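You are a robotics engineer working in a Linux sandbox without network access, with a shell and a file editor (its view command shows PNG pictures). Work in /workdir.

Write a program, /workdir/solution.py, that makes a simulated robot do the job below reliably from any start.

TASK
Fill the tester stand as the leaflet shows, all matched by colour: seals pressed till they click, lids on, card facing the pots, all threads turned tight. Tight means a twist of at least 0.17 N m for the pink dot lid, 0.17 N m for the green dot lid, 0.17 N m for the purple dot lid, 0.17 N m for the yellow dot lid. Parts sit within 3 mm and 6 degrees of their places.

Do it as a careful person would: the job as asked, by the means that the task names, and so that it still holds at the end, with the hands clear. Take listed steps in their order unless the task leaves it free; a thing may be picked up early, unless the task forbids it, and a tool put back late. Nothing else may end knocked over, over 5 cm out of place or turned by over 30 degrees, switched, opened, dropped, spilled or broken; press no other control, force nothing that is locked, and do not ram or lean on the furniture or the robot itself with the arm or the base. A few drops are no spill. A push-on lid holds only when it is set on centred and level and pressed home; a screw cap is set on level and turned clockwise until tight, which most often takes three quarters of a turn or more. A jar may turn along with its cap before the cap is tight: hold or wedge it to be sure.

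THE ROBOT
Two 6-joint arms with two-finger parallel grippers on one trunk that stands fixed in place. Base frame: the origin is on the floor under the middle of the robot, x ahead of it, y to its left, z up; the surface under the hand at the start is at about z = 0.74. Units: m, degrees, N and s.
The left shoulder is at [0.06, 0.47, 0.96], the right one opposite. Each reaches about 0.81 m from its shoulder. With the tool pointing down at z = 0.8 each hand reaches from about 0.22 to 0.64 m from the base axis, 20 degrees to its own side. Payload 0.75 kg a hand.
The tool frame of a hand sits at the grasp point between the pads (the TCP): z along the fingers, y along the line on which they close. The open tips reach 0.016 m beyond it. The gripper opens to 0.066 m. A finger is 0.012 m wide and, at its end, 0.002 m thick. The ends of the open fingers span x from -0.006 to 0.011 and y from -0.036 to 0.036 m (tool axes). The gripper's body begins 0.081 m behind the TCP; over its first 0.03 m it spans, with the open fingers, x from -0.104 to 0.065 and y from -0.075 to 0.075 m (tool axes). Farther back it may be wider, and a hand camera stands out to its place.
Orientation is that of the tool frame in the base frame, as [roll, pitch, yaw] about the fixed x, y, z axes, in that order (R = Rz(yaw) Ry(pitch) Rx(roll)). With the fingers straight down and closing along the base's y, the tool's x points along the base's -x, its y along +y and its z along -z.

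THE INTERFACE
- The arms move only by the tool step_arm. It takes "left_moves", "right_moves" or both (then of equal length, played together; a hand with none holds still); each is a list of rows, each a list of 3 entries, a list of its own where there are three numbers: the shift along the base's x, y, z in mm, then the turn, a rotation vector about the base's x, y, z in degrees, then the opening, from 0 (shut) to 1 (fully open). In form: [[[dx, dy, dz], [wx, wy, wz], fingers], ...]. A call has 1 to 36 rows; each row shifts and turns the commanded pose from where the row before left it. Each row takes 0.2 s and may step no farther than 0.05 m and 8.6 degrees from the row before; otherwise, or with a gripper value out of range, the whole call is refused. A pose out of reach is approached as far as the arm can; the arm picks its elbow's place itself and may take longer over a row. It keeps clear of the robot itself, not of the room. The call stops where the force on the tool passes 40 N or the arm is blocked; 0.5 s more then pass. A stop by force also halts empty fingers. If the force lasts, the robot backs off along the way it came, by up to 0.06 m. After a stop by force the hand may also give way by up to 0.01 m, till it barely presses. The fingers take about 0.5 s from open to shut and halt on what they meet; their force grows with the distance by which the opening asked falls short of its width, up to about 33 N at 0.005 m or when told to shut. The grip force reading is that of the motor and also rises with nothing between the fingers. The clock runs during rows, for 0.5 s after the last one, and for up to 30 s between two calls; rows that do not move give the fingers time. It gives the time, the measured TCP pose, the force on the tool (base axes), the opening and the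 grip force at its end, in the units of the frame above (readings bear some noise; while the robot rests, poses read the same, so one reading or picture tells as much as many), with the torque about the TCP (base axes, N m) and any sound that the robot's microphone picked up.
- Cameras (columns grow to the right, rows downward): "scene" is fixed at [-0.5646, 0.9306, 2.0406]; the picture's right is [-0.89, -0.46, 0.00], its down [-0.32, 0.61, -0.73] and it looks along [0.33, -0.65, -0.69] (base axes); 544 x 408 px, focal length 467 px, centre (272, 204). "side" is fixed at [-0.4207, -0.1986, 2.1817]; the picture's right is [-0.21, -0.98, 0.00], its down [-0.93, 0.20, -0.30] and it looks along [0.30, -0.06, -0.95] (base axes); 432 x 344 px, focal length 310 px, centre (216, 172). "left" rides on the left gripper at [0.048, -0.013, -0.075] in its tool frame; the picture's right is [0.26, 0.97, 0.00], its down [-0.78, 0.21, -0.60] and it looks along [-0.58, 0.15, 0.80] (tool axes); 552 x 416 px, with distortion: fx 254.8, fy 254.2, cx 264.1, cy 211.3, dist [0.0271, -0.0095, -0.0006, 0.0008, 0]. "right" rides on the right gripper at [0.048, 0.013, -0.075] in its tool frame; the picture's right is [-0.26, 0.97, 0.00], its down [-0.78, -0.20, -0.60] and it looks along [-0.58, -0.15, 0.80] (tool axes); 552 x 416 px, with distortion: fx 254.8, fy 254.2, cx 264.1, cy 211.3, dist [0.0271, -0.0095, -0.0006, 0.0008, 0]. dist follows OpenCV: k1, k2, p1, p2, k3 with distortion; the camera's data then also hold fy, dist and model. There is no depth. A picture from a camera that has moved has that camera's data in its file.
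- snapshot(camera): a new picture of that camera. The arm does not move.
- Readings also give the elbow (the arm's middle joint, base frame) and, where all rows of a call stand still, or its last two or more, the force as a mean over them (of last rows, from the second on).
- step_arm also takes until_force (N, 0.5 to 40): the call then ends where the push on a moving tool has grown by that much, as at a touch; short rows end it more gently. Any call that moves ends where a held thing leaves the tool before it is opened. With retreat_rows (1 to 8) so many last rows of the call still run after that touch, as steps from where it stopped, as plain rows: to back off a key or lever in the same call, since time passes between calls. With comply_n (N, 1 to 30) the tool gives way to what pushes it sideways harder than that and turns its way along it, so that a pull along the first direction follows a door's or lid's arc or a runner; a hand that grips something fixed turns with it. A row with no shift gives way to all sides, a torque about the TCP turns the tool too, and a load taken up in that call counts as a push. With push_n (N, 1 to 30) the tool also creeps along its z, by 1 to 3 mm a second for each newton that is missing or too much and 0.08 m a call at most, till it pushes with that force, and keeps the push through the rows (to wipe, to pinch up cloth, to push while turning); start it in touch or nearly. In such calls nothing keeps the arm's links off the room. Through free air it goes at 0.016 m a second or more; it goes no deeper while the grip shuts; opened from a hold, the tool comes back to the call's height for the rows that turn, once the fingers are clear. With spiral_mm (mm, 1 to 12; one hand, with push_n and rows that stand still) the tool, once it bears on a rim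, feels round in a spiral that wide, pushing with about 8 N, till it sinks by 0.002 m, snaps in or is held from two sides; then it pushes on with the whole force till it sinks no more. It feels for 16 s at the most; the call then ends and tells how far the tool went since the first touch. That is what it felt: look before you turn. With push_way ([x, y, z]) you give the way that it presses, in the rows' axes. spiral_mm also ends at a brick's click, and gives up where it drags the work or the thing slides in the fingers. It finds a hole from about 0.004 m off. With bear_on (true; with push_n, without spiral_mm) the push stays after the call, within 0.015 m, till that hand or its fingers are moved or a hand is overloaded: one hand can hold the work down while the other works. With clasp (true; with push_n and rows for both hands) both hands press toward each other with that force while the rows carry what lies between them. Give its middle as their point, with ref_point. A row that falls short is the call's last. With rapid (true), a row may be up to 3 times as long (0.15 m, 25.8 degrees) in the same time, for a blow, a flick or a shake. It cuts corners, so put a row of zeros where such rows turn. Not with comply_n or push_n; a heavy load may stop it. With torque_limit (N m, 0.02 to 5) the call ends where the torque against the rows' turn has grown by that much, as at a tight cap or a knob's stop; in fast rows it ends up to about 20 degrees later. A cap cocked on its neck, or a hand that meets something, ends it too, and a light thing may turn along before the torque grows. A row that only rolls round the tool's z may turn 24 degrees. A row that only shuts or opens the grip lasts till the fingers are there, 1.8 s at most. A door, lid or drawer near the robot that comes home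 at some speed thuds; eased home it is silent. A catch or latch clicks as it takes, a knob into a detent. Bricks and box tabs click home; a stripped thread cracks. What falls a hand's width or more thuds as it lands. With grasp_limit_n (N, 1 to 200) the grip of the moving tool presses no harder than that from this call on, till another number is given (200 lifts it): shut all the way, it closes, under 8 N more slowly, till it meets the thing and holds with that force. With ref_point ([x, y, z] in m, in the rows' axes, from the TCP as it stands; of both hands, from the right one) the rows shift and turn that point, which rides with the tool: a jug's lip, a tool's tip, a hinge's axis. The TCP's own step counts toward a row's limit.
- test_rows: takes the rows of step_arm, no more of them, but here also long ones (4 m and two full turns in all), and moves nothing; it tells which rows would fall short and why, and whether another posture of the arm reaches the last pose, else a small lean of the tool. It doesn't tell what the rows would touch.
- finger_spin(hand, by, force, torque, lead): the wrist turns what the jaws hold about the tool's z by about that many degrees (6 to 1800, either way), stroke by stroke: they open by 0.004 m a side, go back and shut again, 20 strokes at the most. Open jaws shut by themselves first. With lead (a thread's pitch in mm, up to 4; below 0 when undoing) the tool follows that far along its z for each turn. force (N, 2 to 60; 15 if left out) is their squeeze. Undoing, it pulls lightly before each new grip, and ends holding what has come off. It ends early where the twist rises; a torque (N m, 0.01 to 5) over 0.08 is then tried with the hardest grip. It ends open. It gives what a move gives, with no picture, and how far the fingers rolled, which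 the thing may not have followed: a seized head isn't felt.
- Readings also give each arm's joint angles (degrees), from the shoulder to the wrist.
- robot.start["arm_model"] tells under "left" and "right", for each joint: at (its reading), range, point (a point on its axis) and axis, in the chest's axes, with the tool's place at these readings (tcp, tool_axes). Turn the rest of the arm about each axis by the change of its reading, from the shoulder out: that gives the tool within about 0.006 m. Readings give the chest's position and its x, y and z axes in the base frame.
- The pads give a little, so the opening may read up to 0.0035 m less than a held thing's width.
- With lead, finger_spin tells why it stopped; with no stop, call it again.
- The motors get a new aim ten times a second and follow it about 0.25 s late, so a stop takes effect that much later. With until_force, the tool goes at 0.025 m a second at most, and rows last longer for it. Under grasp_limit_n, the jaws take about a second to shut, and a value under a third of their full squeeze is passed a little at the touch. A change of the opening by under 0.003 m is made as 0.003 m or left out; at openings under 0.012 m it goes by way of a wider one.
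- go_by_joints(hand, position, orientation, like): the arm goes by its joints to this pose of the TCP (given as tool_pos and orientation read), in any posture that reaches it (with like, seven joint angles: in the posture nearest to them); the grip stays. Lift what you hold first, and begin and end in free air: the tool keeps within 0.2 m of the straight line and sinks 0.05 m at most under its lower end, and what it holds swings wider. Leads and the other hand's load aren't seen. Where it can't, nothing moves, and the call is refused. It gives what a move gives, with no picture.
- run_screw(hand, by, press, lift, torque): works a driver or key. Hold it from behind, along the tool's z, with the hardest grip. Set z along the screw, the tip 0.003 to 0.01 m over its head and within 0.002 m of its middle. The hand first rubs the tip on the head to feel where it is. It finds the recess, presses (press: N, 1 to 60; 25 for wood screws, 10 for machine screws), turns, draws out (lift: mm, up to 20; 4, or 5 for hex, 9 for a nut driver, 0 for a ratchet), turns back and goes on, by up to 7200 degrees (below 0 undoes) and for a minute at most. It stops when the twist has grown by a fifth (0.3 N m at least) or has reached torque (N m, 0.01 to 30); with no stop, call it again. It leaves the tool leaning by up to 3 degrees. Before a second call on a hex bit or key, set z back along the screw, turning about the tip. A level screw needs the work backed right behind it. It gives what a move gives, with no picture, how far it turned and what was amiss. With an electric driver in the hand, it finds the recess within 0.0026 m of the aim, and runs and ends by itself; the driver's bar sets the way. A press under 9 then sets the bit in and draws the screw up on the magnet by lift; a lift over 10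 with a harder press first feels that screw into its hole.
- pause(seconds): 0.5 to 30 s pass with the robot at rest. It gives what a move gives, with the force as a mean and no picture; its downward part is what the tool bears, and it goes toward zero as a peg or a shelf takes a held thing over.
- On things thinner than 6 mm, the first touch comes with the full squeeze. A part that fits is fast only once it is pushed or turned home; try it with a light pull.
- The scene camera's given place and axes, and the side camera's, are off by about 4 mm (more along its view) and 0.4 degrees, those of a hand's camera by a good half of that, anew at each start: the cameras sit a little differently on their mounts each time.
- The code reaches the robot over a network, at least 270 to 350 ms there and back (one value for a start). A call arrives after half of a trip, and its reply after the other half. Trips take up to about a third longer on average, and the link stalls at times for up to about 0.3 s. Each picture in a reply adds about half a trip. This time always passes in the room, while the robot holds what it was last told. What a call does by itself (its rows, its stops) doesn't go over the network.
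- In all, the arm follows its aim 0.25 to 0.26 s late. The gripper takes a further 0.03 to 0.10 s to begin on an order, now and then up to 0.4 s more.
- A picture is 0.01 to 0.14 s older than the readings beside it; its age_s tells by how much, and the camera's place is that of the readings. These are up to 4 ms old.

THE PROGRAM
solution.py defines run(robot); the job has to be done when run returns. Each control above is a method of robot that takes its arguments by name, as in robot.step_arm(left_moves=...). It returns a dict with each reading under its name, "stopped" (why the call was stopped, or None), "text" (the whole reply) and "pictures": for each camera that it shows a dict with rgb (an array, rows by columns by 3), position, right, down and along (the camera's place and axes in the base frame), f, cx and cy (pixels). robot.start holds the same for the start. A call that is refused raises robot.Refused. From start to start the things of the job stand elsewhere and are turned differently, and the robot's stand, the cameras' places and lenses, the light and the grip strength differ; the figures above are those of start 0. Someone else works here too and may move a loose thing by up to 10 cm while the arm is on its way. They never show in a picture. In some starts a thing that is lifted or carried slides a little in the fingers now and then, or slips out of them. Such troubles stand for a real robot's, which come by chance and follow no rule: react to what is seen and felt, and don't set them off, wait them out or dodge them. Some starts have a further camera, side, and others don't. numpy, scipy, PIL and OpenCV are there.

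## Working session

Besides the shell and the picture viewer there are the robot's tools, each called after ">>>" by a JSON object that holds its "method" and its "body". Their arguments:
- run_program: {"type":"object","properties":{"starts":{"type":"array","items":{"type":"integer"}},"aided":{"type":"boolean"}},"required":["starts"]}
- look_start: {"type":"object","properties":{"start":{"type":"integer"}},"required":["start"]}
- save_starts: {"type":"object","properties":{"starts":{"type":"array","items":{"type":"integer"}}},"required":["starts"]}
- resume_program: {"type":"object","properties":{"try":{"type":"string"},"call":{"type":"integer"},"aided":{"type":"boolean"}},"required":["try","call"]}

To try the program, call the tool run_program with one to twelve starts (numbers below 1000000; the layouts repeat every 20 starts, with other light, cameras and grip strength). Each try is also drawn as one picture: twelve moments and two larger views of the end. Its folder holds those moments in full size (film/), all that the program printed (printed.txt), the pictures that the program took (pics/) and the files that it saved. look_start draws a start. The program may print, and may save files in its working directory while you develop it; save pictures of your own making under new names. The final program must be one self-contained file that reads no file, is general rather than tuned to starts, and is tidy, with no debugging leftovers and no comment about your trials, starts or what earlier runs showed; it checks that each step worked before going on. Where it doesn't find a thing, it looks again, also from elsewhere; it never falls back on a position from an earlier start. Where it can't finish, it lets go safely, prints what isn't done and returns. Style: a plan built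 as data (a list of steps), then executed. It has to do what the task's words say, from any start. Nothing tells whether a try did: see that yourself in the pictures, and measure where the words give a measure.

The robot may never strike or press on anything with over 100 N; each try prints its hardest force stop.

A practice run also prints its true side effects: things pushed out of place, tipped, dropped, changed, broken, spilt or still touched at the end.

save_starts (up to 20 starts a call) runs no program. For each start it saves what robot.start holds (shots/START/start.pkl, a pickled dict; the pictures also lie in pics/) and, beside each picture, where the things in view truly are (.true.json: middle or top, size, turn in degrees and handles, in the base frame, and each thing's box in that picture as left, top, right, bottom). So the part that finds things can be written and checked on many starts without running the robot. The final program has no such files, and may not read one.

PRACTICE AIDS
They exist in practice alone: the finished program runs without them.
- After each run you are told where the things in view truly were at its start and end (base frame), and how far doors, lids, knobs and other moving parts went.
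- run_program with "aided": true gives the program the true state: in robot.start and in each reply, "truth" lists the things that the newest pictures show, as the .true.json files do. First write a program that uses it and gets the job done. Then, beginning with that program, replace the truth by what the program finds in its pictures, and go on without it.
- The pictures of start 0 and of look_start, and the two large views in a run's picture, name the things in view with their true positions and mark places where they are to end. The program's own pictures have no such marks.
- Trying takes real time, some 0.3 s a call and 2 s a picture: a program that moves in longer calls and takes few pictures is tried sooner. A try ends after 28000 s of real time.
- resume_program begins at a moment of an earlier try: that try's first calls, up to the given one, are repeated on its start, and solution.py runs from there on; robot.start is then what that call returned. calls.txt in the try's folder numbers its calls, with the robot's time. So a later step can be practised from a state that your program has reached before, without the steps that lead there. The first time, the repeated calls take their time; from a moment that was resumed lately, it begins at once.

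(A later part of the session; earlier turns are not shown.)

>>> {"method": "run_program", "body": {"starts": [10,17,1,7], "aided": true}}

```text
start 10: the program ran to its end; ended at 956 s after 590 calls; force stops 0; side effects: tester card is still touched; picture: runs/021_start10/film.png
truly, at the start (base frame, m): tester stand middle [0.427, 0.032, 0.754], turned -169.0 degrees; pink pot middle [0.384, 0.362, 0.765], turned -88.0 degrees; green pot middle [0.3, 0.359, 0.765], turned -88.0 degrees; purple pot middle [0.394, 0.289, 0.765], turned 165.0 degrees; yellow pot middle [0.303, 0.275, 0.765], turned -88.0 degrees; header card middle [0.459, 0.322, 0.794], turned -88.0 degrees; pink seal middle [0.485, -0.188, 0.752], turned 90.0 degrees; pink dot lid middle [0.347, -0.272, 0.756], turned 90.0 degrees; green seal middle [0.278, -0.188, 0.752], turned 90.0 degrees; green dot lid middle [0.485, -0.272, 0.756], turned 90.0 degrees; purple seal middle [0.416, -0.188, 0.752], turned 90.0 degrees; purple dot lid middle [0.278, -0.272, 0.756], turned 90.0 degrees; yellow seal middle [0.347, -0.188, 0.752], turned 90.0 degrees; yellow dot lid middle [0.416, -0.272, 0.756], turned 90.0 degrees; lid tray middle [0.382, -0.23, 0.745], turned -90.0 degrees; pot tray middle [0.369, 0.319, 0.75], turned -88.0 degrees
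truly, at the end (base frame, m): tester stand middle [0.253, 0.019, 0.754], turned -90.0 degrees; pink pot middle [0.245, 0.13, 0.773], turned 149.0 degrees; green pot middle [0.244, 0.056, 0.773], turned 165.0 degrees; purple pot middle [0.244, -0.018, 0.773], turned 23.0 degrees; yellow pot middle [0.245, -0.092, 0.773], turned -151.0 degrees; header card middle [0.369, 0.47, 0.927], turned 0.0 degrees; pink seal middle [0.245, 0.13, 0.796], turned -32.0 degrees; pink dot lid middle [0.245, 0.13, 0.796], turned 164.0 degrees; green seal middle [0.244, 0.056, 0.796], turned -94.0 degrees; green dot lid middle [0.244, 0.056, 0.796], turned 123.0 degrees; purple seal middle [0.244, -0.018, 0.796], turned -129.0 degrees; purple dot lid middle [0.244, -0.018, 0.796], turned 65.0 degrees; yellow seal middle [0.245, -0.092, 0.796], turned -51.0 degrees; yellow dot lid middle [0.245, -0.092, 0.796], turned 155.0 degrees; pot tray middle [0.363, 0.319, 0.75], turned -88.0 degrees; lid tray middle [0.383, -0.232, 0.745], turned -90.0 degrees
truly, parts that move: microwave door turns from 0 (shut) to 100 (open) degrees: 0 at the start, 0 to 0 on the way, 0 at the end
('set_on', 'lid', 'yellow') the stand is not where it was
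('insert_card',) the stand is not where it was
('insert_card',) the stand is not where it was
('insert_card',) the stand is not where it was
('insert_card',) the stand is not where it was
590 pip[0,-1,0] t0 grp[0,-2,0] t0 pup[0,-2,0] t0 yep[0,-1,0] t0 pis[0,-1,36] t0 grs[0,-2,36] t0 pus[0,-2,36] t0 yes[0,-1,36] t0 pil[0,-1,32] t0 grl[0,-2,32] t0 pul[0,-2,32] t0 yel[0,-1,32] t0 cac[-451,69,125] t8

start 17: the program ran to its end; ended at 971 s after 632 calls; force stops 1, the hardest at 40 N; side effects: tester card is still touched; picture: runs/021_start17/film.png
truly, at the start (base frame, m): tester stand middle [0.602, 0.046, 0.754], turned -89.0 degrees; pink pot middle [0.537, 0.352, 0.765], turned -91.0 degrees; green pot middle [0.453, 0.354, 0.765], turned -91.0 degrees; purple pot middle [0.557, 0.264, 0.765], turned -136.0 degrees; yellow pot middle [0.452, 0.27, 0.765], turned -91.0 degrees; header card middle [0.61, 0.309, 0.794], turned -91.0 degrees; pink seal middle [0.637, -0.182, 0.752], turned 87.0 degrees; pink dot lid middle [0.495, -0.26, 0.756], turned 87.0 degrees; green seal middle [0.43, -0.173, 0.752], turned 87.0 degrees; green dot lid middle [0.633, -0.266, 0.756], turned 87.0 degrees; purple seal middle [0.568, -0.179, 0.752], turned 87.0 degrees; purple dot lid middle [0.426, -0.257, 0.756], turned 87.0 degrees; yellow seal middle [0.499, -0.176, 0.752], turned 87.0 degrees; yellow dot lid middle [0.564, -0.263, 0.756], turned 87.0 degrees; lid tray middle [0.531, -0.22, 0.745], turned -93.0 degrees
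truly, at the end (base frame, m): tester stand middle [0.389, 0.048, 0.754], turned -91.0 degrees; pink pot middle [0.384, 0.16, 0.773], turned 103.0 degrees; green pot middle [0.382, 0.086, 0.773], turned 111.0 degrees; purple pot middle [0.381, 0.011, 0.773], turned -130.0 degrees; yellow pot middle [0.379, -0.064, 0.773], turned 133.0 degrees; header card middle [0.438, 0.035, 0.818], turned -91.0 degrees; pink seal middle [0.384, 0.16, 0.796], turned -38.0 degrees; pink dot lid middle [0.384, 0.16, 0.796], turned 145.0 degrees; green dot lid middle [0.382, 0.086, 0.796], turned 128.0 degrees; purple seal middle [0.381, 0.011, 0.796], turned 45.0 degrees; purple dot lid middle [0.381, 0.011, 0.796], turned -130.0 degrees; yellow dot lid middle [0.379, -0.064, 0.796], turned 130.0 degrees; pot tray middle [0.511, 0.31, 0.75], turned -91.0 degrees; microwave door middle [0.106, -0.686, 1.04], turned to 0.0 degrees (shut 0.0, open 100.0); lid tray middle [0.531, -0.22, 0.745], turned -93.0 degrees; tester leaflet middle [0.855, 0.126, 0.873], turned -95.0 degrees
truly, parts that move: microwave door turns from 0 (shut) to 100 (open) degrees: 0 at the start, 0 to 0 on the way, 0 at the end
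('set_on', 'pot', 'purple') the purple pot is not where it was
('set_on', 'lid', 'purple') the purple lid does not go down
('insert_card',) the card sticks in the slot
('insert_card',) the card sticks in the slot
('insert_card',) the card misses the slot
('insert_card',) the card misses the slot
632 pip[-1,0,0] t0 grp[-1,-1,0] t0 pup[0,0,0] t0 yep[1,-1,0] t0 pis[-1,0,36] t0 grs[-1,0,36] t0 pus[0,0,36] t0 yes[1,-1,36] t0 pil[-1,0,32] t0 grl[-1,0,32] t0 pul[0,0,32] t0 yel[1,-1,32] t0 cac[12,2,16] t4

start 1: the program ran to its end; ended at 1000 s after 591 calls; force stops 3, the hardest at 46 N; side effects: none; picture: runs/021_start1/film.png
truly, at the start (base frame, m): tester stand middle [0.526, 0.051, 0.754], turned 74.0 degrees; pink pot middle [0.438, 0.367, 0.765], turned -90.0 degrees; green pot middle [0.354, 0.367, 0.765], turned -90.0 degrees; purple pot middle [0.438, 0.283, 0.765], turned -90.0 degrees; yellow pot middle [0.354, 0.283, 0.765], turned -90.0 degrees; header card middle [0.511, 0.325, 0.794], turned -90.0 degrees; pink seal middle [0.538, -0.196, 0.752], turned 95.0 degrees; pink dot lid middle [0.407, -0.29, 0.756], turned 95.0 degrees; green seal middle [0.332, -0.212, 0.752], turned 95.0 degrees; green dot lid middle [0.545, -0.28, 0.756], turned 95.0 degrees; purple seal middle [0.469, -0.201, 0.752], turned 95.0 degrees; purple dot lid middle [0.338, -0.296, 0.756], turned 95.0 degrees; yellow seal middle [0.401, -0.207, 0.752], turned 95.0 degrees; yellow dot lid middle [0.476, -0.285, 0.756], turned 95.0 degrees; lid tray middle [0.438, -0.246, 0.745], turned -85.0 degrees; pot tray middle [0.422, 0.325, 0.75], turned -90.0 degrees
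truly, at the end (base frame, m): tester stand middle [0.291, 0.007, 0.754], turned -84.0 degrees; pink pot middle [0.272, 0.117, 0.773], turned 180.0 degrees; green pot middle [0.279, 0.043, 0.773], turned 174.0 degrees; purple pot middle [0.286, -0.031, 0.773], turned -45.0 degrees; yellow pot middle [0.295, -0.105, 0.773], turned 163.0 degrees; header card middle [0.511, 0.325, 0.794], turned -90.0 degrees; pink seal middle [0.272, 0.117, 0.796], turned -5.0 degrees; pink dot lid middle [0.272, 0.117, 0.796], turned -175.0 degrees; green seal middle [0.279, 0.043, 0.796], turned -63.0 degrees; green dot lid middle [0.279, 0.043, 0.796], turned 158.0 degrees; purple seal middle [0.286, -0.031, 0.796], turned 78.0 degrees; purple dot lid middle [0.286, -0.031, 0.796], turned -101.0 degrees; yellow seal middle [0.295, -0.105, 0.796], turned 1.0 degrees; yellow dot lid middle [0.295, -0.105, 0.796], turned -158.0 degrees; lid tray middle [0.438, -0.246, 0.745], turned -85.0 degrees; pot tray middle [0.422, 0.325, 0.75], turned -90.0 degrees
truly, parts that move: microwave door turns from 0 (shut) to 100 (open) degrees: 0 at the start, 0 to 0 on the way, 0 at the end
('set_on', 'lid', 'green') the stand is not where it was
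('screw_on', 'purple') the purple lid is not tight
('screw_on', 'yellow') the yellow lid is not tight
('screw_on', 'yellow') the fingers closed on the wrong width
('screw_on', 'yellow') the fingers closed on the wrong width
('screw_on', 'yellow') the fingers closed on the wrong width
591 pip[0,0,0] t0 grp[0,-1,0] t0 pup[0,-2,0] t0 yep[1,0,0] t0 pis[0,0,36] t0 grs[0,-1,36] t0 pus[0,-2,36] t0 yes[1,0,36] t0 pil[0,0,32] t0 grl[0,-1,32] t0 pul[0,-2,32] t0 yel[1,0,32] t0 cac[-293,205,-8] t3

start 7: the program ran to its end; ended at 1142 s after 758 calls; force stops 1, the hardest at 40 N; side effects: tester card is still touched; tester card does not stay where it was left; picture: runs/021_start7/film.png
truly, at the start (base frame, m): tester stand middle [0.515, -0.027, 0.754], turned 180.0 degrees; pink pot middle [0.487, 0.262, 0.765], turned -90.0 degrees; green pot middle [0.403, 0.261, 0.765], turned -90.0 degrees; purple pot middle [0.487, 0.178, 0.765], turned -90.0 degrees; yellow pot middle [0.403, 0.177, 0.765], turned -90.0 degrees; header card middle [0.561, 0.22, 0.794], turned -90.0 degrees; pink seal middle [0.586, -0.265, 0.752], turned 91.0 degrees; pink dot lid middle [0.451, -0.352, 0.756], turned 91.0 degrees; green seal middle [0.38, -0.27, 0.752], turned 91.0 degrees; green dot lid middle [0.588, -0.349, 0.756], turned 91.0 degrees; purple seal middle [0.518, -0.267, 0.752], turned 91.0 degrees; purple dot lid middle [0.382, -0.354, 0.756], turned 91.0 degrees; yellow seal middle [0.449, -0.268, 0.752], turned 91.0 degrees; yellow dot lid middle [0.522, -0.333, 0.756], turned -96.0 degrees; lid tray middle [0.484, -0.309, 0.745], turned -89.0 degrees; pot tray middle [0.471, 0.22, 0.75], turned -90.0 degrees
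truly, at the end (base frame, m): tester stand middle [0.345, -0.05, 0.754], turned -89.0 degrees; pink pot middle [0.337, 0.061, 0.773], turned 136.0 degrees; green pot middle [0.337, -0.013, 0.773], turned -175.0 degrees; purple pot middle [0.338, -0.087, 0.773], turned 120.0 degrees; yellow pot middle [0.34, -0.161, 0.773], turned 106.0 degrees; header card middle [0.395, -0.064, 0.827], turned -90.0 degrees; pink seal middle [0.337, 0.061, 0.796], turned -30.0 degrees; pink dot lid middle [0.337, 0.061, 0.796], turned 135.0 degrees; green seal middle [0.337, -0.013, 0.796], turned -53.0 degrees; green dot lid middle [0.337, -0.013, 0.796], turned 151.0 degrees; purple seal middle [0.338, -0.087, 0.796], turned -92.0 degrees; purple dot lid middle [0.338, -0.087, 0.796], turned 102.0 degrees; yellow dot lid middle [0.34, -0.161, 0.796], turned -100.0 degrees; pot tray middle [0.471, 0.22, 0.75], turned -90.0 degrees; lid tray middle [0.484, -0.309, 0.745], turned -89.0 degrees; microwave door middle [0.056, -0.786, 1.04], turned to 0.0 degrees (shut 0.0, open 100.0)
truly, parts that move: microwave door turns from 0 (shut) to 100 (open) degrees: 0 at the start, 0 to 0 on the way, 0 at the end
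('bring_stand',) the fingers closed on the wrong width
('bring_stand',) the stand is not where it was
('set_on', 'seal', 'pink') the pink seal is not where it was
('set_on', 'seal', 'purple') the purple seal is not where it was
('set_on', 'lid', 'green') the green lid is not where it was
('set_on', 'lid', 'yellow') the yellow lid is not where it was
('insert_card',) the card sticks in the slot
('insert_card',) the card misses the slot
('insert_card',) the card sticks in the slot
('insert_card',) the card misses the slot
758 pip[0,1,0] t0 grp[0,0,0] t0 pup[0,0,0] t0 yep[0,0,0] t0 pis[0,1,36] t0 grs[0,0,36] t0 pus[0,0,36] t0 yes[0,0,36] t0 pil[0,1,32] t0 grl[0,0,32] t0 pul[0,0,32] t0 yel[0,0,32] t0 cac[15,3,25] t8
```

```bash
cd /workdir/runs; for s in 10 17 1 7; do echo == $s; grep -E "twists|contact|>>|TROUBLE|berth" 021_start$s/trace.txt | cut -c1-150; done
```

```text
== 10
[29 41s] berth [0.252 0.016 0.74 ]
[184 280s]   contact -0.7
[185 282s]   >> heard: snap
[222 337s]   contact -0.7
[223 338s]   >> heard: snap
[257 386s]   contact -0.1
[258 387s]   >> heard: snap
[291 431s]   contact -0.7
[292 432s]   >> heard: snap
[348 527s]   contact -0.5
[354 536s]   twists [0.28 0.36 0.34] idle [0.   0.   0.06]
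[411 634s]   contact -1.3
[417 644s]   twists [0.19 0.23 0.32] idle [0.   0.   0.06 0.04 0.02 0.04]
[469 736s]   contact -1.9
[475 746s]   twists [0.28 0.27 0.22] idle [0.04 0.04 0.11]
[494 772s] TROUBLE the stand is not where it was
[534 840s]   contact 0.1
[542 853s]   twists [0.04 0.04 0.19 0.26 0.23] idle [0.04 0.04 0.11 0.04 0.01 0.09]
[561 888s] TROUBLE the stand is not where it was
[570 908s] TROUBLE the stand is not where it was
[579 930s] TROUBLE the stand is not where it was
[588 951s] TROUBLE the stand is not where it was
== 17
[29 42s] berth [0.388 0.048 0.74 ]
[96 145s] TROUBLE the purple pot is not where it was
[185 271s]   contact 1.7
[186 272s]   >> heard: snap
[221 324s]   contact -0.5
[222 326s]   >> heard: snap
[260 383s]   contact 0.5
[261 385s]   >> heard: snap
[293 429s]   contact -0.7
[294 431s]   >> heard: snap
[352 528s]   contact -0.7
[358 539s]   >> stops so far: 1, the hardest at 40 N
[358 539s]   >> stopped in row 5 (left hand): the force on the tool passed its limit at 40 N (the readings are from after the stop); the commanded pos
[359 541s]   >> stops so far: 1, the hardest at 40 N
[360 542s]   >> stops so far: 1, the hardest at 40 N
[360 542s]   twists [0.17 0.21 0.24 0.21] idle [0.06 0.   0.07]
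[361 544s]   >> stops so far: 1, the hardest at 40 N
[362 547s]   >> stops so far: 1, the hardest at 40 N
[363 550s]   >> stops so far: 1, the hardest at 40 N
[364 552s]   >> stops so far: 1, the hardest at 40 N
[366 554s]   >> stops so far: 1, the hardest at 40 N
[367 555s]   >> stops so far: 1, the hardest at 40 N
[368 556s]   >> stops so far: 1, the hardest at 40 N
[369 558s]   >> stops so far: 1, the hardest at 40 N
[370 560s]   >> stops so far: 1, the hardest at 40 N
[372 562s]   >> stops so far: 1, the hardest at 40 N
[373 565s]   >> stops so far: 1, the hardest at 40 N
[374 566s]   >> stops so far: 1, the hardest at 40 N
[376 568s]   >> stops so far: 1, the hardest at 40 N
[377 570s]   >> stops so far: 1, the hardest at 40 N
[379 572s]   >> stops so far: 1, the hardest at 40 N
[380 573s]   >> stops so far: 1, the hardest at 40 N
[381 576s]   >> stops so far: 1, the hardest at 40 N
[382 579s]   >> stops so far: 1, the hardest at 40 N
[383 580s]   >> stops so far: 1, the hardest at 40 N
[384 582s]   >> stops so far: 1, the hardest at 40 N
[385 583s]   >> stops so far: 1, the hardest at 40 N
[387 586s]   >> stops so far: 1, the hardest at 40 N
[388 590s]   >> stops so far: 1, the hardest at 40 N
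[389 593s]   >> stops so far: 1, the hardest at 40 N
[390 595s]   >> stops so far: 1, the hardest at 40 N
[392 598s]   >> stops so far: 1, the hardest at 40 N
[393 600s]   >> stops so far: 1, the hardest at 40 N
[394 601s]   >> stops so far: 1, the hardest at 40 N
[395 602s]   >> stops so far: 1, the hardest at 40 N
[396 604s]   >> stops so far: 1, the hardest at 40 N
[397 605s]   >> stops so far: 1, the hardest at 40 N
[398 609s]   >> stops so far: 1, the hardest at 40 N
[399 610s]   >> stops so far: 1, the hardest at 40 N
[400 612s]   >> stops so far: 1, the hardest at 40 N
[401 617s]   >> stops so far: 1, the hardest at 40 N
[402 618s]   >> stops so far: 1, the hardest at 40 N
[403 620s]   >> stops so far: 1, the hardest at 40 N
[404 621s]   >> stops so far: 1, the hardest at 40 N
[405 625s]   >> stops so far: 1, the hardest at 40 N
[406 626s]   >> stops so far: 1, the hardest at 40 N
[407 628s]   >> stops so far: 1, the hardest at 40 N
[408 629s]   >> stops so far: 1, the hardest at 40 N
[409 632s]   >> stops so far: 1, the hardest at 40 N
[410 635s]   >> stops so far: 1, the hardest at 40 N
[412 638s]   >> stops so far: 1, the hardest at 40 N
[413 639s]   >> stops so far: 1, the hardest at 40 N
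[414 640s]   >> stops so far: 1, the hardest at 40 N
[415 641s]   >> stops so far: 1, the hardest at 40 N
[415 641s]   contact -0.1
[416 643s]   >> stops so far: 1, the hardest at 40 N
[417 644s]   >> stops so far: 1, the hardest at 40 N
[418 646s]   >> stops so far: 1, the hardest at 40 N
[419 648s]   >> stops so far: 1, the hardest at 40 N
[420 650s]   >> stops so far: 1, the hardest at 40 N
[421 652s]   >> stops so far: 1, the hardest at 40 N
[422 653s]   >> stops so far: 1, the hardest at 40 N
[422 653s]   twists [0.13 0.17 0.23 0.27] idle [0.06 0.   0.07 0.06 0.04 0.06]
[423 655s]   >> stops so far: 1, the hardest at 40 N
[424 658s]   >> stops so far: 1, the hardest at 40 N
[425 660s]   >> stops so far: 1, the hardest at 40 N
[426 662s]   >> stops so far: 1, the hardest at 40 N
[428 664s]   >> stops so far: 1, the hardest at 40 N
[429 666s]   >> stops so far: 1, the hardest at 40 N
[430 667s]   >> stops so far: 1, the hardest at 40 N
[431 668s]   >> stops so far: 1, the hardest at 40 N
[432 670s]   >> stops so far: 1, the hardest at 40 N
[434 672s]   >> stops so far: 1, the hardest at 40 N
[435 674s]   >> stops so far: 1, the hardest at 40 N
[436 675s]   >> stops so far: 1, the hardest at 40 N
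[438 678s]   >> stops so far: 1, the hardest at 40 N
[439 679s]   >> stops so far: 1, the hardest at 40 N
[441 681s]   >> stops so far: 1, the hardest at 40 N
[442 683s]   >> stops so far: 1, the hardest at 40 N
[443 686s]   >> stops so far: 1, the hardest at 40 N
[444 688s]   >> stops so far: 1, the hardest at 40 N
[444 688s] TROUBLE the purple lid does not go down
[445 690s]   >> stops so far: 1, the hardest at 40 N
[446 691s]   >> stops so far: 1, the hardest at 40 N
[448 694s]   >> stops so far: 1, the hardest at 40 N
[449 695s]   >> stops so far: 1, the hardest at 40 N
[451 698s]   >> stops so far: 1, the hardest at 40 N
[453 700s]   >> stops so far: 1, the hardest at 40 N
[454 702s]   >> stops so far: 1, the hardest at 40 N
[455 703s]   >> stops so far: 1, the hardest at 40 N
[456 705s]   >> stops so far: 1, the hardest at 40 N
[457 706s]   >> stops so far: 1, the hardest at 40 N
[459 709s]   >> stops so far: 1, the hardest at 40 N
[460 712s]   >> stops so far: 1, the hardest at 40 N
[461 716s]   >> stops so far: 1, the hardest at 40 N
[462 717s]   >> stops so far: 1, the hardest at 40 N
[464 721s]   >> stops so far: 1, the hardest at 40 N
[465 722s]   >> stops so far: 1, the hardest at 40 N
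[466 723s]   >> stops so far: 1, the hardest at 40 N
[467 724s]   >> stops so far: 1, the hardest at 40 N
[468 726s]   >> stops so far: 1, the hardest at 40 N
[469 727s]   >> stops so far: 1, the hardest at 40 N
[470 732s]   >> stops so far: 1, the hardest at 40 N
[471 733s]   >> stops so far: 1, the hardest at 40 N
[472 734s]   >> stops so far: 1, the hardest at 40 N
[473 739s]   >> stops so far: 1, the hardest at 40 N
[474 740s]   >> stops so far: 1, the hardest at 40 N
[475 742s]   >> stops so far: 1, the hardest at 40 N
[476 743s]   >> stops so far: 1, the hardest at 40 N
[477 748s]   >> stops so far: 1, the hardest at 40 N
[478 748s]   >> stops so far: 1, the hardest at 40 N
[479 750s]   >> stops so far: 1, the hardest at 40 N
[480 752s]   >> stops so far: 1, the hardest at 40 N
[481 754s]   >> stops so far: 1, the hardest at 40 N
[482 757s]   >> stops so far: 1, the hardest at 40 N
[484 760s]   >> stops so far: 1, the hardest at 40 N
[485 761s]   >> stops so far: 1, the hardest at 40 N
[486 762s]   >> stops so far: 1, the hardest at 40 N
[487 763s]   >> stops so far: 1, the hardest at 40 N
[487 763s]   contact -0.3
[488 765s]   >> stops so far: 1, the hardest at 40 N
[489 767s]   >> stops so far: 1, the hardest at 40 N
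[490 768s]   >> stops so far: 1, the hardest at 40 N
[491 770s]   >> stops so far: 1, the hardest at 40 N
[492 772s]   >> stops so far: 1, the hardest at 40 N
[493 773s]   >> stops so far: 1, the hardest at 40 N
[493 773s]   twists [0.19 0.19 0.28] idle [0.06 0.   0.07 0.06 0.04 0.06 0.03 0.07 0.07]
[494 774s]   >> stops so far: 1, the hardest at 40 N
[495 778s]   >> stops so far: 1, the hardest at 40 N
[496 780s]   >> stops so far: 1, the hardest at 40 N
[497 782s]   >> stops so far: 1, the hardest at 40 N
[499 784s]   >> stops so far: 1, the hardest at 40 N
[500 786s]   >> stops so far: 1, the hardest at 40 N
[501 787s]   >> stops so far: 1, the hardest at 40 N
[502 788s]   >> stops so far: 1, the hardest at 40 N
[503 790s]   >> stops so far: 1, the hardest at 40 N
[505 792s]   >> stops so far: 1, the hardest at 40 N
[506 794s]   >> stops so far: 1, the hardest at 40 N
[507 795s]   >> stops so far: 1, the hardest at 40 N
[509 798s]   >> stops so far: 1, the hardest at 40 N
[510 799s]   >> stops so far: 1, the hardest at 40 N
[512 801s]   >> stops so far: 1, the hardest at 40 N
[514 803s]   >> stops so far: 1, the hardest at 40 N
[516 805s]   >> stops so far: 1, the hardest at 40 N
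[517 806s]   >> stops so far: 1, the hardest at 40 N
[518 807s]   >> stops so far: 1, the hardest at 40 N
[519 809s]   >> stops so far: 1, the hardest at 40 N
[520 811s]   >> stops so far: 1, the hardest at 40 N
[522 813s]   >> stops so far: 1, the hardest at 40 N
[524 817s]   >> stops so far: 1, the hardest at 40 N
[525 819s]   >> stops so far: 1, the hardest at 40 N
[526 820s]   >> stops so far: 1, the hardest at 40 N
[527 821s]   >> stops so far: 1, the hardest at 40 N
[528 823s]   >> stops so far: 1, the hardest at 40 N
[529 824s]   >> stops so far: 1, the hardest at 40 N
[530 828s]   >> stops so far: 1, the hardest at 40 N
[531 829s]   >> stops so far: 1, the hardest at 40 N
[532 831s]   >> stops so far: 1, the hardest at 40 N
[533 836s]   >> stops so far: 1, the hardest at 40 N
[534 836s]   >> stops so far: 1, the hardest at 40 N
[535 838s]   >> stops so far: 1, the hardest at 40 N
[536 840s]   >> stops so far: 1, the hardest at 40 N
[537 844s]   >> stops so far: 1, the hardest at 40 N
[538 845s]   >> stops so far: 1, the hardest at 40 N
[539 847s]   >> stops so far: 1, the hardest at 40 N
[540 848s]   >> stops so far: 1, the hardest at 40 N
[541 851s]   >> stops so far: 1, the hardest at 40 N
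[542 853s]   >> stops so far: 1, the hardest at 40 N
[544 856s]   >> stops so far: 1, the hardest at 40 N
[545 857s]   >> stops so far: 1, the hardest at 40 N
[546 858s]   >> stops so far: 1, the hardest at 40 N
[547 859s]   >> stops so far: 1, the hardest at 40 N
[547 859s]   contact -0.3
[548 861s]   >> stops so far: 1, the hardest at 40 N
[549 862s]   >> stops so far: 1, the hardest at 40 N
[550 864s]   >> stops so far: 1, the hardest at 40 N
[551 866s]   >> stops so far: 1, the hardest at 40 N
[552 868s]   >> stops so far: 1, the hardest at 40 N
[553 869s]   >> stops so far: 1, the hardest at 40 N
[553 869s]   twists [0.2  0.27 0.38] idle [0.01 0.07 0.11]
[554 870s]   >> stops so far: 1, the hardest at 40 N
[555 872s]   >> stops so far: 1, the hardest at 40 N
[556 876s]   >> stops so far: 1, the hardest at 40 N
[557 877s]   >> stops so far: 1, the hardest at 40 N
[559 879s]   >> stops so far: 1, the hardest at 40 N
[560 881s]   >> stops so far: 1, the hardest at 40 N
[561 882s]   >> stops so far: 1, the hardest at 40 N
[562 883s]   >> stops so far: 1, the hardest at 40 N
[563 884s]   >> stops so far: 1, the hardest at 40 N
[564 886s]   >> stops so far: 1, the hardest at 40 N
[566 888s]   >> stops so far: 1, the hardest at 40 N
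[567 891s]   >> stops so far: 1, the hardest at 40 N
[568 892s]   >> stops so far: 1, the hardest at 40 N
[570 894s]   >> stops so far: 1, the hardest at 40 N
[571 895s]   >> stops so far: 1, the hardest at 40 N
[573 897s]   >> stops so far: 1, the hardest at 40 N
[575 899s]   >> stops so far: 1, the hardest at 40 N
[577 901s]   >> stops so far: 1, the hardest at 40 N
[578 904s]   >> stops so far: 1, the hardest at 40 N
[580 907s]   >> stops so far: 1, the hardest at 40 N
[581 909s]   >> stops so far: 1, the hardest at 40 N
[582 909s] TROUBLE the card sticks in the slot
[583 911s]   >> stops so far: 1, the hardest at 40 N
[584 913s]   >> stops so far: 1, the hardest at 40 N
[585 914s]   >> stops so far: 1, the hardest at 40 N
[587 916s]   >> stops so far: 1, the hardest at 40 N
[588 918s]   >> stops so far: 1, the hardest at 40 N
[590 919s]   >> stops so far: 1, the hardest at 40 N
[592 921s]   >> stops so far: 1, the hardest at 40 N
[594 923s]   >> stops so far: 1, the hardest at 40 N
[596 925s]   >> stops so far: 1, the hardest at 40 N
[597 928s]   >> stops so far: 1, the hardest at 40 N
[599 931s]   >> stops so far: 1, the hardest at 40 N
[600 933s]   >> stops so far: 1, the hardest at 40 N
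[601 933s] TROUBLE the card sticks in the slot
[602 935s]   >> stops so far: 1, the hardest at 40 N
[603 936s]   >> stops so far: 1, the hardest at 40 N
[604 938s]   >> stops so far: 1, the hardest at 40 N
[606 940s]   >> stops so far: 1, the hardest at 40 N
[607 941s]   >> stops so far: 1, the hardest at 40 N
[609 943s]   >> stops so far: 1, the hardest at 40 N
[611 945s]   >> stops so far: 1, the hardest at 40 N
[613 947s]   >> stops so far: 1, the hardest at 40 N
[615 949s]   >> stops so far: 1, the hardest at 40 N
[616 952s]   >> stops so far: 1, the hardest at 40 N
[617 952s] TROUBLE the card misses the slot
[618 954s]   >> stops so far: 1, the hardest at 40 N
[619 956s]   >> stops so far: 1, the hardest at 40 N
[621 958s]   >> stops so far: 1, the hardest at 40 N
[622 959s]   >> stops so far: 1, the hardest at 40 N
[624 961s]   >> stops so far: 1, the hardest at 40 N
[626 963s]   >> stops so far: 1, the hardest at 40 N
[628 965s]   >> stops so far: 1, the hardest at 40 N
[630 967s]   >> stops so far: 1, the hardest at 40 N
[631 970s]   >> stops so far: 1, the hardest at 40 N
[632 970s] TROUBLE the card misses the slot
== 1
[25 37s] berth [0.284 0.008 0.74 ]
[181 287s]   contact -0.9
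[182 289s]   >> heard: snap
[221 350s]   contact 0.2
[222 352s]   >> heard: snap
[254 401s]   contact -1.1
[255 402s]   >> heard: snap
[286 446s]   contact 0.4
[287 447s]   >> heard: snap
[344 547s]   contact 0.9
[348 554s]   >> stops so far: 1, the hardest at 46 N
[348 554s]   >> stopped in row 3 (left hand): the force on the tool passed its limit at 46 N (the readings are from after the stop); the commanded pos
[349 556s]   >> stops so far: 1, the hardest at 46 N
[350 557s]   >> stops so far: 1, the hardest at 46 N
[350 557s]   twists [0.2  0.25] idle [0.04 0.1  0.1 ]
[351 559s]   >> stops so far: 1, the hardest at 46 N
[352 562s]   >> stops so far: 1, the hardest at 46 N
[353 564s]   >> stops so far: 1, the hardest at 46 N
[354 566s]   >> stops so far: 1, the hardest at 46 N
[356 568s]   >> stops so far: 1, the hardest at 46 N
[358 570s]   >> stops so far: 1, the hardest at 46 N
[359 572s]   >> stops so far: 1, the hardest at 46 N
[360 573s]   >> stops so far: 1, the hardest at 46 N
[361 575s]   >> stops so far: 1, the hardest at 46 N
[362 576s]   >> stops so far: 1, the hardest at 46 N
[364 578s]   >> stops so far: 1, the hardest at 46 N
[365 582s]   >> stops so far: 1, the hardest at 46 N
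< truncated lines 299-816 >
...0 N
[428 625s]   >> stops so far: 1, the hardest at 40 N
[429 627s]   >> stops so far: 1, the hardest at 40 N
[430 629s]   >> stops so far: 1, the hardest at 40 N
[432 631s]   >> stops so far: 1, the hardest at 40 N
[434 633s]   >> stops so far: 1, the hardest at 40 N
[435 634s]   >> stops so far: 1, the hardest at 40 N
[436 635s]   >> stops so far: 1, the hardest at 40 N
[437 637s]   >> stops so far: 1, the hardest at 40 N
[438 639s]   >> stops so far: 1, the hardest at 40 N
[440 641s]   >> stops so far: 1, the hardest at 40 N
[441 644s]   >> stops so far: 1, the hardest at 40 N
[442 645s]   >> stops so far: 1, the hardest at 40 N
[444 647s]   >> stops so far: 1, the hardest at 40 N
[445 648s]   >> stops so far: 1, the hardest at 40 N
[447 650s]   >> stops so far: 1, the hardest at 40 N
[449 653s]   >> stops so far: 1, the hardest at 40 N
[450 654s]   >> stops so far: 1, the hardest at 40 N
[451 655s]   >> stops so far: 1, the hardest at 40 N
[452 657s]   >> stops so far: 1, the hardest at 40 N
[453 659s]   >> stops so far: 1, the hardest at 40 N
[455 661s]   >> stops so far: 1, the hardest at 40 N
[456 664s]   >> stops so far: 1, the hardest at 40 N
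[457 668s]   >> stops so far: 1, the hardest at 40 N
[458 669s]   >> stops so far: 1, the hardest at 40 N
[460 672s]   >> stops so far: 1, the hardest at 40 N
[461 674s]   >> stops so far: 1, the hardest at 40 N
[462 675s]   >> stops so far: 1, the hardest at 40 N
[463 676s]   >> stops so far: 1, the hardest at 40 N
[464 678s]   >> stops so far: 1, the hardest at 40 N
[465 679s]   >> stops so far: 1, the hardest at 40 N
[466 683s]   >> stops so far: 1, the hardest at 40 N
[467 684s]   >> stops so far: 1, the hardest at 40 N
[468 687s]   >> stops so far: 1, the hardest at 40 N
[469 691s]   >> stops so far: 1, the hardest at 40 N
[470 692s]   >> stops so far: 1, the hardest at 40 N
[471 694s]   >> stops so far: 1, the hardest at 40 N
[472 695s]   >> stops so far: 1, the hardest at 40 N
[473 699s]   >> stops so far: 1, the hardest at 40 N
[474 700s]   >> stops so far: 1, the hardest at 40 N
[475 703s]   >> stops so far: 1, the hardest at 40 N
[476 704s]   >> stops so far: 1, the hardest at 40 N
[477 707s]   >> stops so far: 1, the hardest at 40 N
[478 709s]   >> stops so far: 1, the hardest at 40 N
[480 712s]   >> stops so far: 1, the hardest at 40 N
[481 713s]   >> stops so far: 1, the hardest at 40 N
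[482 714s]   >> stops so far: 1, the hardest at 40 N
[483 715s]   >> stops so far: 1, the hardest at 40 N
[483 715s]   contact 1.0
[484 717s]   >> stops so far: 1, the hardest at 40 N
[485 719s]   >> stops so far: 1, the hardest at 40 N
[486 720s]   >> stops so far: 1, the hardest at 40 N
[487 722s]   >> stops so far: 1, the hardest at 40 N
[488 724s]   >> stops so far: 1, the hardest at 40 N
[489 726s]   >> stops so far: 1, the hardest at 40 N
[490 726s]   >> stops so far: 1, the hardest at 40 N
[490 726s]   twists [0.19 0.21 0.21 0.3 ] idle [0.03 0.08 0.07]
[491 728s]   >> stops so far: 1, the hardest at 40 N
[492 732s]   >> stops so far: 1, the hardest at 40 N
[493 734s]   >> stops so far: 1, the hardest at 40 N
[494 736s]   >> stops so far: 1, the hardest at 40 N
[495 736s] TROUBLE the green lid is not where it was
[496 738s]   >> stops so far: 1, the hardest at 40 N
[497 739s]   >> stops so far: 1, the hardest at 40 N
[498 741s]   >> stops so far: 1, the hardest at 40 N
[499 744s]   >> stops so far: 1, the hardest at 40 N
[501 746s]   >> stops so far: 1, the hardest at 40 N
[502 747s]   >> stops so far: 1, the hardest at 40 N
[503 748s]   >> stops so far: 1, the hardest at 40 N
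[504 750s]   >> stops so far: 1, the hardest at 40 N
[505 751s]   >> stops so far: 1, the hardest at 40 N
[507 753s]   >> stops so far: 1, the hardest at 40 N
[508 756s]   >> stops so far: 1, the hardest at 40 N
[509 758s]   >> stops so far: 1, the hardest at 40 N
[511 760s]   >> stops so far: 1, the hardest at 40 N
[512 762s]   >> stops so far: 1, the hardest at 40 N
[514 764s]   >> stops so far: 1, the hardest at 40 N
[516 766s]   >> stops so far: 1, the hardest at 40 N
[518 769s]   >> stops so far: 1, the hardest at 40 N
[520 772s]   >> stops so far: 1, the hardest at 40 N
[521 773s]   >> stops so far: 1, the hardest at 40 N
[522 774s]   >> stops so far: 1, the hardest at 40 N
[523 776s]   >> stops so far: 1, the hardest at 40 N
[524 778s]   >> stops so far: 1, the hardest at 40 N
[526 781s]   >> stops so far: 1, the hardest at 40 N
[528 785s]   >> stops so far: 1, the hardest at 40 N
[529 787s]   >> stops so far: 1, the hardest at 40 N
[530 788s]   >> stops so far: 1, the hardest at 40 N
[531 789s]   >> stops so far: 1, the hardest at 40 N
[532 791s]   >> stops so far: 1, the hardest at 40 N
[533 792s]   >> stops so far: 1, the hardest at 40 N
[534 796s]   >> stops so far: 1, the hardest at 40 N
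[535 797s]   >> stops so far: 1, the hardest at 40 N
[536 799s]   >> stops so far: 1, the hardest at 40 N
[537 803s]   >> stops so far: 1, the hardest at 40 N
[538 804s]   >> stops so far: 1, the hardest at 40 N
[539 806s]   >> stops so far: 1, the hardest at 40 N
[540 807s]   >> stops so far: 1, the hardest at 40 N
[541 812s]   >> stops so far: 1, the hardest at 40 N
[542 812s]   >> stops so far: 1, the hardest at 40 N
[543 814s]   >> stops so far: 1, the hardest at 40 N
[544 816s]   >> stops so far: 1, the hardest at 40 N
[545 818s]   >> stops so far: 1, the hardest at 40 N
[546 821s]   >> stops so far: 1, the hardest at 40 N
[548 823s]   >> stops so far: 1, the hardest at 40 N
[549 825s]   >> stops so far: 1, the hardest at 40 N
[550 826s]   >> stops so far: 1, the hardest at 40 N
[551 827s]   >> stops so far: 1, the hardest at 40 N
[551 827s]   contact 0.5
[552 829s]   >> stops so far: 1, the hardest at 40 N
[553 830s]   >> stops so far: 1, the hardest at 40 N
[554 832s]   >> stops so far: 1, the hardest at 40 N
[555 834s]   >> stops so far: 1, the hardest at 40 N
[556 836s]   >> stops so far: 1, the hardest at 40 N
[557 838s]   >> stops so far: 1, the hardest at 40 N
[558 838s]   >> stops so far: 1, the hardest at 40 N
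[558 838s]   twists [0.21 0.19 0.19 0.33] idle [0.09 0.01 0.06]
[559 840s]   >> stops so far: 1, the hardest at 40 N
[560 844s]   >> stops so far: 1, the hardest at 40 N
[561 846s]   >> stops so far: 1, the hardest at 40 N
[563 847s]   >> stops so far: 1, the hardest at 40 N
[565 850s]   >> stops so far: 1, the hardest at 40 N
[566 851s]   >> stops so far: 1, the hardest at 40 N
[567 852s]   >> stops so far: 1, the hardest at 40 N
[568 854s]   >> stops so far: 1, the hardest at 40 N
[569 855s]   >> stops so far: 1, the hardest at 40 N
[571 857s]   >> stops so far: 1, the hardest at 40 N
[572 859s]   >> stops so far: 1, the hardest at 40 N
[573 860s]   >> stops so far: 1, the hardest at 40 N
[575 863s]   >> stops so far: 1, the hardest at 40 N
[576 864s]   >> stops so far: 1, the hardest at 40 N
[578 866s]   >> stops so far: 1, the hardest at 40 N
[580 868s]   >> stops so far: 1, the hardest at 40 N
[581 870s]   >> stops so far: 1, the hardest at 40 N
[582 871s]   >> stops so far: 1, the hardest at 40 N
[583 872s]   >> stops so far: 1, the hardest at 40 N
[584 874s]   >> stops so far: 1, the hardest at 40 N
[586 876s]   >> stops so far: 1, the hardest at 40 N
[588 881s]   >> stops so far: 1, the hardest at 40 N
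[589 882s]   >> stops so far: 1, the hardest at 40 N
[590 883s]   >> stops so far: 1, the hardest at 40 N
[591 884s]   >> stops so far: 1, the hardest at 40 N
[592 886s]   >> stops so far: 1, the hardest at 40 N
[593 887s]   >> stops so far: 1, the hardest at 40 N
[594 892s]   >> stops so far: 1, the hardest at 40 N
[595 893s]   >> stops so far: 1, the hardest at 40 N
[596 895s]   >> stops so far: 1, the hardest at 40 N
[597 899s]   >> stops so far: 1, the hardest at 40 N
[598 900s]   >> stops so far: 1, the hardest at 40 N
[599 902s]   >> stops so far: 1, the hardest at 40 N
[600 903s]   >> stops so far: 1, the hardest at 40 N
[601 908s]   >> stops so far: 1, the hardest at 40 N
[602 908s]   >> stops so far: 1, the hardest at 40 N
[603 911s]   >> stops so far: 1, the hardest at 40 N
[604 912s]   >> stops so far: 1, the hardest at 40 N
[605 915s]   >> stops so far: 1, the hardest at 40 N
[606 918s]   >> stops so far: 1, the hardest at 40 N
[608 920s]   >> stops so far: 1, the hardest at 40 N
[609 922s]   >> stops so far: 1, the hardest at 40 N
[610 923s]   >> stops so far: 1, the hardest at 40 N
[611 924s]   >> stops so far: 1, the hardest at 40 N
[611 924s]   contact 2.0
[612 925s]   >> stops so far: 1, the hardest at 40 N
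[613 927s]   >> stops so far: 1, the hardest at 40 N
[614 929s]   >> stops so far: 1, the hardest at 40 N
[615 931s]   >> stops so far: 1, the hardest at 40 N
[616 933s]   >> stops so far: 1, the hardest at 40 N
[617 934s]   >> stops so far: 1, the hardest at 40 N
[618 936s]   >> stops so far: 1, the hardest at 40 N
[619 937s]   >> stops so far: 1, the hardest at 40 N
[619 937s]   twists [0.12 0.06 0.24 0.22 0.16] idle [0.09 0.01 0.06 0.06 0.03 0.05]
[620 938s]   >> stops so far: 1, the hardest at 40 N
[621 942s]   >> stops so far: 1, the hardest at 40 N
[622 944s]   >> stops so far: 1, the hardest at 40 N
[623 944s] TROUBLE the yellow lid is not where it was
[624 946s]   >> stops so far: 1, the hardest at 40 N
[625 948s]   >> stops so far: 1, the hardest at 40 N
[626 949s]   >> stops so far: 1, the hardest at 40 N
[627 951s]   >> stops so far: 1, the hardest at 40 N
[629 953s]   >> stops so far: 1, the hardest at 40 N
[630 955s]   >> stops so far: 1, the hardest at 40 N
[631 956s]   >> stops so far: 1, the hardest at 40 N
[632 958s]   >> stops so far: 1, the hardest at 40 N
[633 959s]   >> stops so far: 1, the hardest at 40 N
[635 961s]   >> stops so far: 1, the hardest at 40 N
[636 963s]   >> stops so far: 1, the hardest at 40 N
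[637 964s]   >> stops so far: 1, the hardest at 40 N
[639 966s]   >> stops so far: 1, the hardest at 40 N
[640 968s]   >> stops so far: 1, the hardest at 40 N
[642 970s]   >> stops so far: 1, the hardest at 40 N
[644 972s]   >> stops so far: 1, the hardest at 40 N
[645 974s]   >> stops so far: 1, the hardest at 40 N
[646 974s]   >> stops so far: 1, the hardest at 40 N
[647 977s]   >> stops so far: 1, the hardest at 40 N
[648 978s]   >> stops so far: 1, the hardest at 40 N
[650 981s]   >> stops so far: 1, the hardest at 40 N
[652 985s]   >> stops so far: 1, the hardest at 40 N
[653 986s]   >> stops so far: 1, the hardest at 40 N
[654 988s]   >> stops so far: 1, the hardest at 40 N
[655 989s]   >> stops so far: 1, the hardest at 40 N
[656 991s]   >> stops so far: 1, the hardest at 40 N
[657 992s]   >> stops so far: 1, the hardest at 40 N
[658 996s]   >> stops so far: 1, the hardest at 40 N
[659 997s]   >> stops so far: 1, the hardest at 40 N
[660 999s]   >> stops so far: 1, the hardest at 40 N
[661 1004s]   >> stops so far: 1, the hardest at 40 N
[662 1004s]   >> stops so far: 1, the hardest at 40 N
[663 1006s]   >> stops so far: 1, the hardest at 40 N
[664 1008s]   >> stops so far: 1, the hardest at 40 N
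[665 1012s]   >> stops so far: 1, the hardest at 40 N
[666 1013s]   >> stops so far: 1, the hardest at 40 N
[667 1015s]   >> stops so far: 1, the hardest at 40 N
[668 1016s]   >> stops so far: 1, the hardest at 40 N
[669 1019s]   >> stops so far: 1, the hardest at 40 N
[670 1021s]   >> stops so far: 1, the hardest at 40 N
[672 1023s]   >> stops so far: 1, the hardest at 40 N
[673 1025s]   >> stops so far: 1, the hardest at 40 N
[674 1026s]   >> stops so far: 1, the hardest at 40 N
[675 1027s]   >> stops so far: 1, the hardest at 40 N
[675 1027s]   contact -0.5
[676 1028s]   >> stops so far: 1, the hardest at 40 N
[677 1030s]   >> stops so far: 1, the hardest at 40 N
[678 1032s]   >> stops so far: 1, the hardest at 40 N
[679 1034s]   >> stops so far: 1, the hardest at 40 N
[680 1036s]   >> stops so far: 1, the hardest at 40 N
[681 1038s]   >> stops so far: 1, the hardest at 40 N
[682 1039s]   >> stops so far: 1, the hardest at 40 N
[683 1040s]   >> stops so far: 1, the hardest at 40 N
[683 1040s]   twists [0.23 0.27 0.14 0.3  0.3 ] idle [0.09 0.01 0.06 0.06 0.03 0.05 0.07 0.01 0.07]
[684 1041s]   >> stops so far: 1, the hardest at 40 N
[685 1045s]   >> stops so far: 1, the hardest at 40 N
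[686 1048s]   >> stops so far: 1, the hardest at 40 N
[687 1049s]   >> stops so far: 1, the hardest at 40 N
[689 1052s]   >> stops so far: 1, the hardest at 40 N
[690 1053s]   >> stops so far: 1, the hardest at 40 N
[691 1054s]   >> stops so far: 1, the hardest at 40 N
[692 1055s]   >> stops so far: 1, the hardest at 40 N
[693 1057s]   >> stops so far: 1, the hardest at 40 N
[694 1059s]   >> stops so far: 1, the hardest at 40 N
[696 1060s]   >> stops so far: 1, the hardest at 40 N
[697 1063s]   >> stops so far: 1, the hardest at 40 N
[698 1064s]   >> stops so far: 1, the hardest at 40 N
[700 1066s]   >> stops so far: 1, the hardest at 40 N
[701 1068s]   >> stops so far: 1, the hardest at 40 N
[703 1070s]   >> stops so far: 1, the hardest at 40 N
[705 1072s]   >> stops so far: 1, the hardest at 40 N
[706 1074s]   >> stops so far: 1, the hardest at 40 N
[708 1077s]   >> stops so far: 1, the hardest at 40 N
[709 1079s]   >> stops so far: 1, the hardest at 40 N
[710 1079s] TROUBLE the card sticks in the slot
[711 1082s]   >> stops so far: 1, the hardest at 40 N
[712 1083s]   >> stops so far: 1, the hardest at 40 N
[713 1084s]   >> stops so far: 1, the hardest at 40 N
[715 1087s]   >> stops so far: 1, the hardest at 40 N
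[716 1088s]   >> stops so far: 1, the hardest at 40 N
[718 1090s]   >> stops so far: 1, the hardest at 40 N
[720 1092s]   >> stops so far: 1, the hardest at 40 N
[722 1094s]   >> stops so far: 1, the hardest at 40 N
[723 1097s]   >> stops so far: 1, the hardest at 40 N
[724 1097s] TROUBLE the card misses the slot
[725 1100s]   >> stops so far: 1, the hardest at 40 N
[726 1101s]   >> stops so far: 1, the hardest at 40 N
[728 1103s]   >> stops so far: 1, the hardest at 40 N
[729 1104s]   >> stops so far: 1, the hardest at 40 N
[731 1106s]   >> stops so far: 1, the hardest at 40 N
[733 1108s]   >> stops so far: 1, the hardest at 40 N
[735 1111s]   >> stops so far: 1, the hardest at 40 N
[737 1113s]   >> stops so far: 1, the hardest at 40 N
[738 1116s]   >> stops so far: 1, the hardest at 40 N
[740 1118s]   >> stops so far: 1, the hardest at 40 N
[741 1120s]   >> stops so far: 1, the hardest at 40 N
[742 1120s] TROUBLE the card sticks in the slot
[743 1123s]   >> stops so far: 1, the hardest at 40 N
[744 1124s]   >> stops so far: 1, the hardest at 40 N
[745 1125s]   >> stops so far: 1, the hardest at 40 N
[747 1128s]   >> stops so far: 1, the hardest at 40 N
[748 1129s]   >> stops so far: 1, the hardest at 40 N
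[750 1131s]   >> stops so far: 1, the hardest at 40 N
[752 1134s]   >> stops so far: 1, the hardest at 40 N
[754 1136s]   >> stops so far: 1, the hardest at 40 N
[756 1138s]   >> stops so far: 1, the hardest at 40 N
[757 1141s]   >> stops so far: 1, the hardest at 40 N
[758 1141s] TROUBLE the card misses the slot
```

```bash
cd /workdir/runs; sed -n '/===== 22/,$p' 021_start17/trace.txt | cut -c1-150 | head -60
```

```text
[553 869s] ===== 22 insert_card
[554 870s]   >> stops so far: 1, the hardest at 40 N
[555 872s]   >> stops so far: 1, the hardest at 40 N
[555 872s] approach left card
[556 876s]   >> stops so far: 1, the hardest at 40 N
[557 877s]   >> stops so far: 1, the hardest at 40 N
[558 877s]   l see card [0.82] d[-4.2,-1.9,-1.0] tilt3.2 err[-5.2,7.4,-1.3] yaw1.5
[558 877s]   q [-9. 34. 72. -9. 72. 80.] left lean[3.2 2.2 0.1] roll3.3 rise-3.3
[559 879s]   >> stops so far: 1, the hardest at 40 N
[560 881s]   >> stops so far: 1, the hardest at 40 N
[561 882s]   >> stops so far: 1, the hardest at 40 N
[562 883s]   >> stops so far: 1, the hardest at 40 N
[562 883s]   settled off [0.5,-0.1,-1.8]
[563 884s]   >> stops so far: 1, the hardest at 40 N
[564 886s]   >> stops so far: 1, the hardest at 40 N
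[565 886s]   l see card [0.66] d[-1.0,2.2,-0.5] tilt4.7 err[-3.2,5.7,10.5] yaw1.1
[565 886s]   held [-30.6,-0.9,100.7] w 0.0008
[566 888s]   >> stops so far: 1, the hardest at 40 N
[567 891s]   >> stops so far: 1, the hardest at 40 N
[568 892s]   >> stops so far: 1, the hardest at 40 N
[569 892s]   l see stand [0.94] d[1.9,-1.9,0.8] tilt0.3 err[-1.0,-0.4,0.8] yaw1.6
[569 892s]   l see card [0.66] d[-0.5,-1.8,1.3] tilt6.5 err[-0.4,-5.2,14.3] yaw0.7
[569 892s]   held [-32.6,-1.4,99.8] w 0.0008
[570 894s]   >> stops so far: 1, the hardest at 40 N
[571 895s]   >> stops so far: 1, the hardest at 40 N
[572 895s]   l see stand [0.9] d[0.6,-1.1,-0.3] tilt0.2 err[0.2,-2.1,-0.3] yaw1.7
[572 895s]   l see card [0.64] d[-0.3,2.5,-1.5] tilt3.6 err[-0.5,-2.0,12.1] yaw1.3
[572 895s]   held [-29.9,-1.7,100.8] w 0.0008
[573 897s]   >> stops so far: 1, the hardest at 40 N
[574 897s]   l see stand [0.9] d[1.1,0.2,-0.1] tilt0.2 err[0.9,-1.9,-0.1] yaw1.7
[574 897s]   l see card [0.69] d[-0.4,2.6,-1.4] tilt2.6 err[-0.4,0.1,10.3] yaw0.9
[574 897s]   held [-27.1,-2.1,101.8] w 0.0008
[575 899s]   >> stops so far: 1, the hardest at 40 N
[576 899s]   l see stand [0.9] d[-0.6,-0.0,0.2] tilt0.2 err[-0.0,-2.1,0.2] yaw1.9
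[576 899s]   l see card [0.64] d[-0.4,0.9,-0.4] tilt2.5 err[0.5,1.7,10.6] yaw1.7
[576 899s]   held [-26.2,-2.4,102.0] w 0.0008
[577 901s]   >> stops so far: 1, the hardest at 40 N
[578 904s]   >> stops so far: 1, the hardest at 40 N
[579 904s]   l see stand [0.92] d[0.1,-0.1,-0.0] tilt0.1 err[0.5,-2.1,-0.0] yaw1.8
[579 904s]   l see card [0.65] d[-0.6,-1.2,0.7] tilt3.0 err[-0.1,2.5,7.8] yaw2.1
[579 904s]   held [-27.5,-3.0,101.5] w 0.0008
[580 907s]   >> stops so far: 1, the hardest at 40 N
[581 909s]   >> stops so far: 1, the hardest at 40 N
[582 909s]   l see stand [0.91] d[-0.5,-0.3,-0.6] tilt0.1 err[-0.2,-2.2,-0.6] yaw1.8
[582 909s]   l see card [0.52, 0.57, 0.29, 0.49, 0.54, 0.31, 0.48, 0.52] d[-0.2,-6.9,2.8] tilt3.1 err[4.1,-1.2,8.9] yaw1.7
[582 909s]   held [-34.7,-3.2,99.8] w 0.0013
[582 909s] TROUBLE the card sticks in the slot
[583 911s]   >> stops so far: 1, the hardest at 40 N
[584 913s]   >> stops so far: 1, the hardest at 40 N
[585 914s]   >> stops so far: 1, the hardest at 40 N
[586 914s]   l see stand [0.9] d[-0.8,1.0,0.5] tilt0.1 err[-0.7,-1.3,0.5] yaw1.5
[586 914s]   l see card [0.85] d[-0.6,0.5,-1.0] tilt4.4 err[-1.5,-1.5,7.9] yaw1.0
[586 914s]   held [-34.1,-3.9,100.7] w 0.0008
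[587 916s]   >> stops so far: 1, the hardest at 40 N
[588 918s]   >> stops so far: 1, the hardest at 40 N
[589 918s]   l see stand [0.89] d[1.2,-0.8,-0.2] tilt0.2 err[0.7,-2.0,-0.2] yaw1.9
[589 918s]   l see card [0.76] d[-0.6,2.7,-0.2] tilt5.5 err[-1.9,0.5,7.0] yaw1.3
[589 918s]   held [-31.4,-4.5,100.4] w 0.0008
[590 919s]   >> stops so far: 1, the hardest at 40 N
[591 919s]   l see stand [0.9] d[0.0,0.6,0.3] tilt0.1 err[0.4,-1.6,0.3] yaw1.7
```

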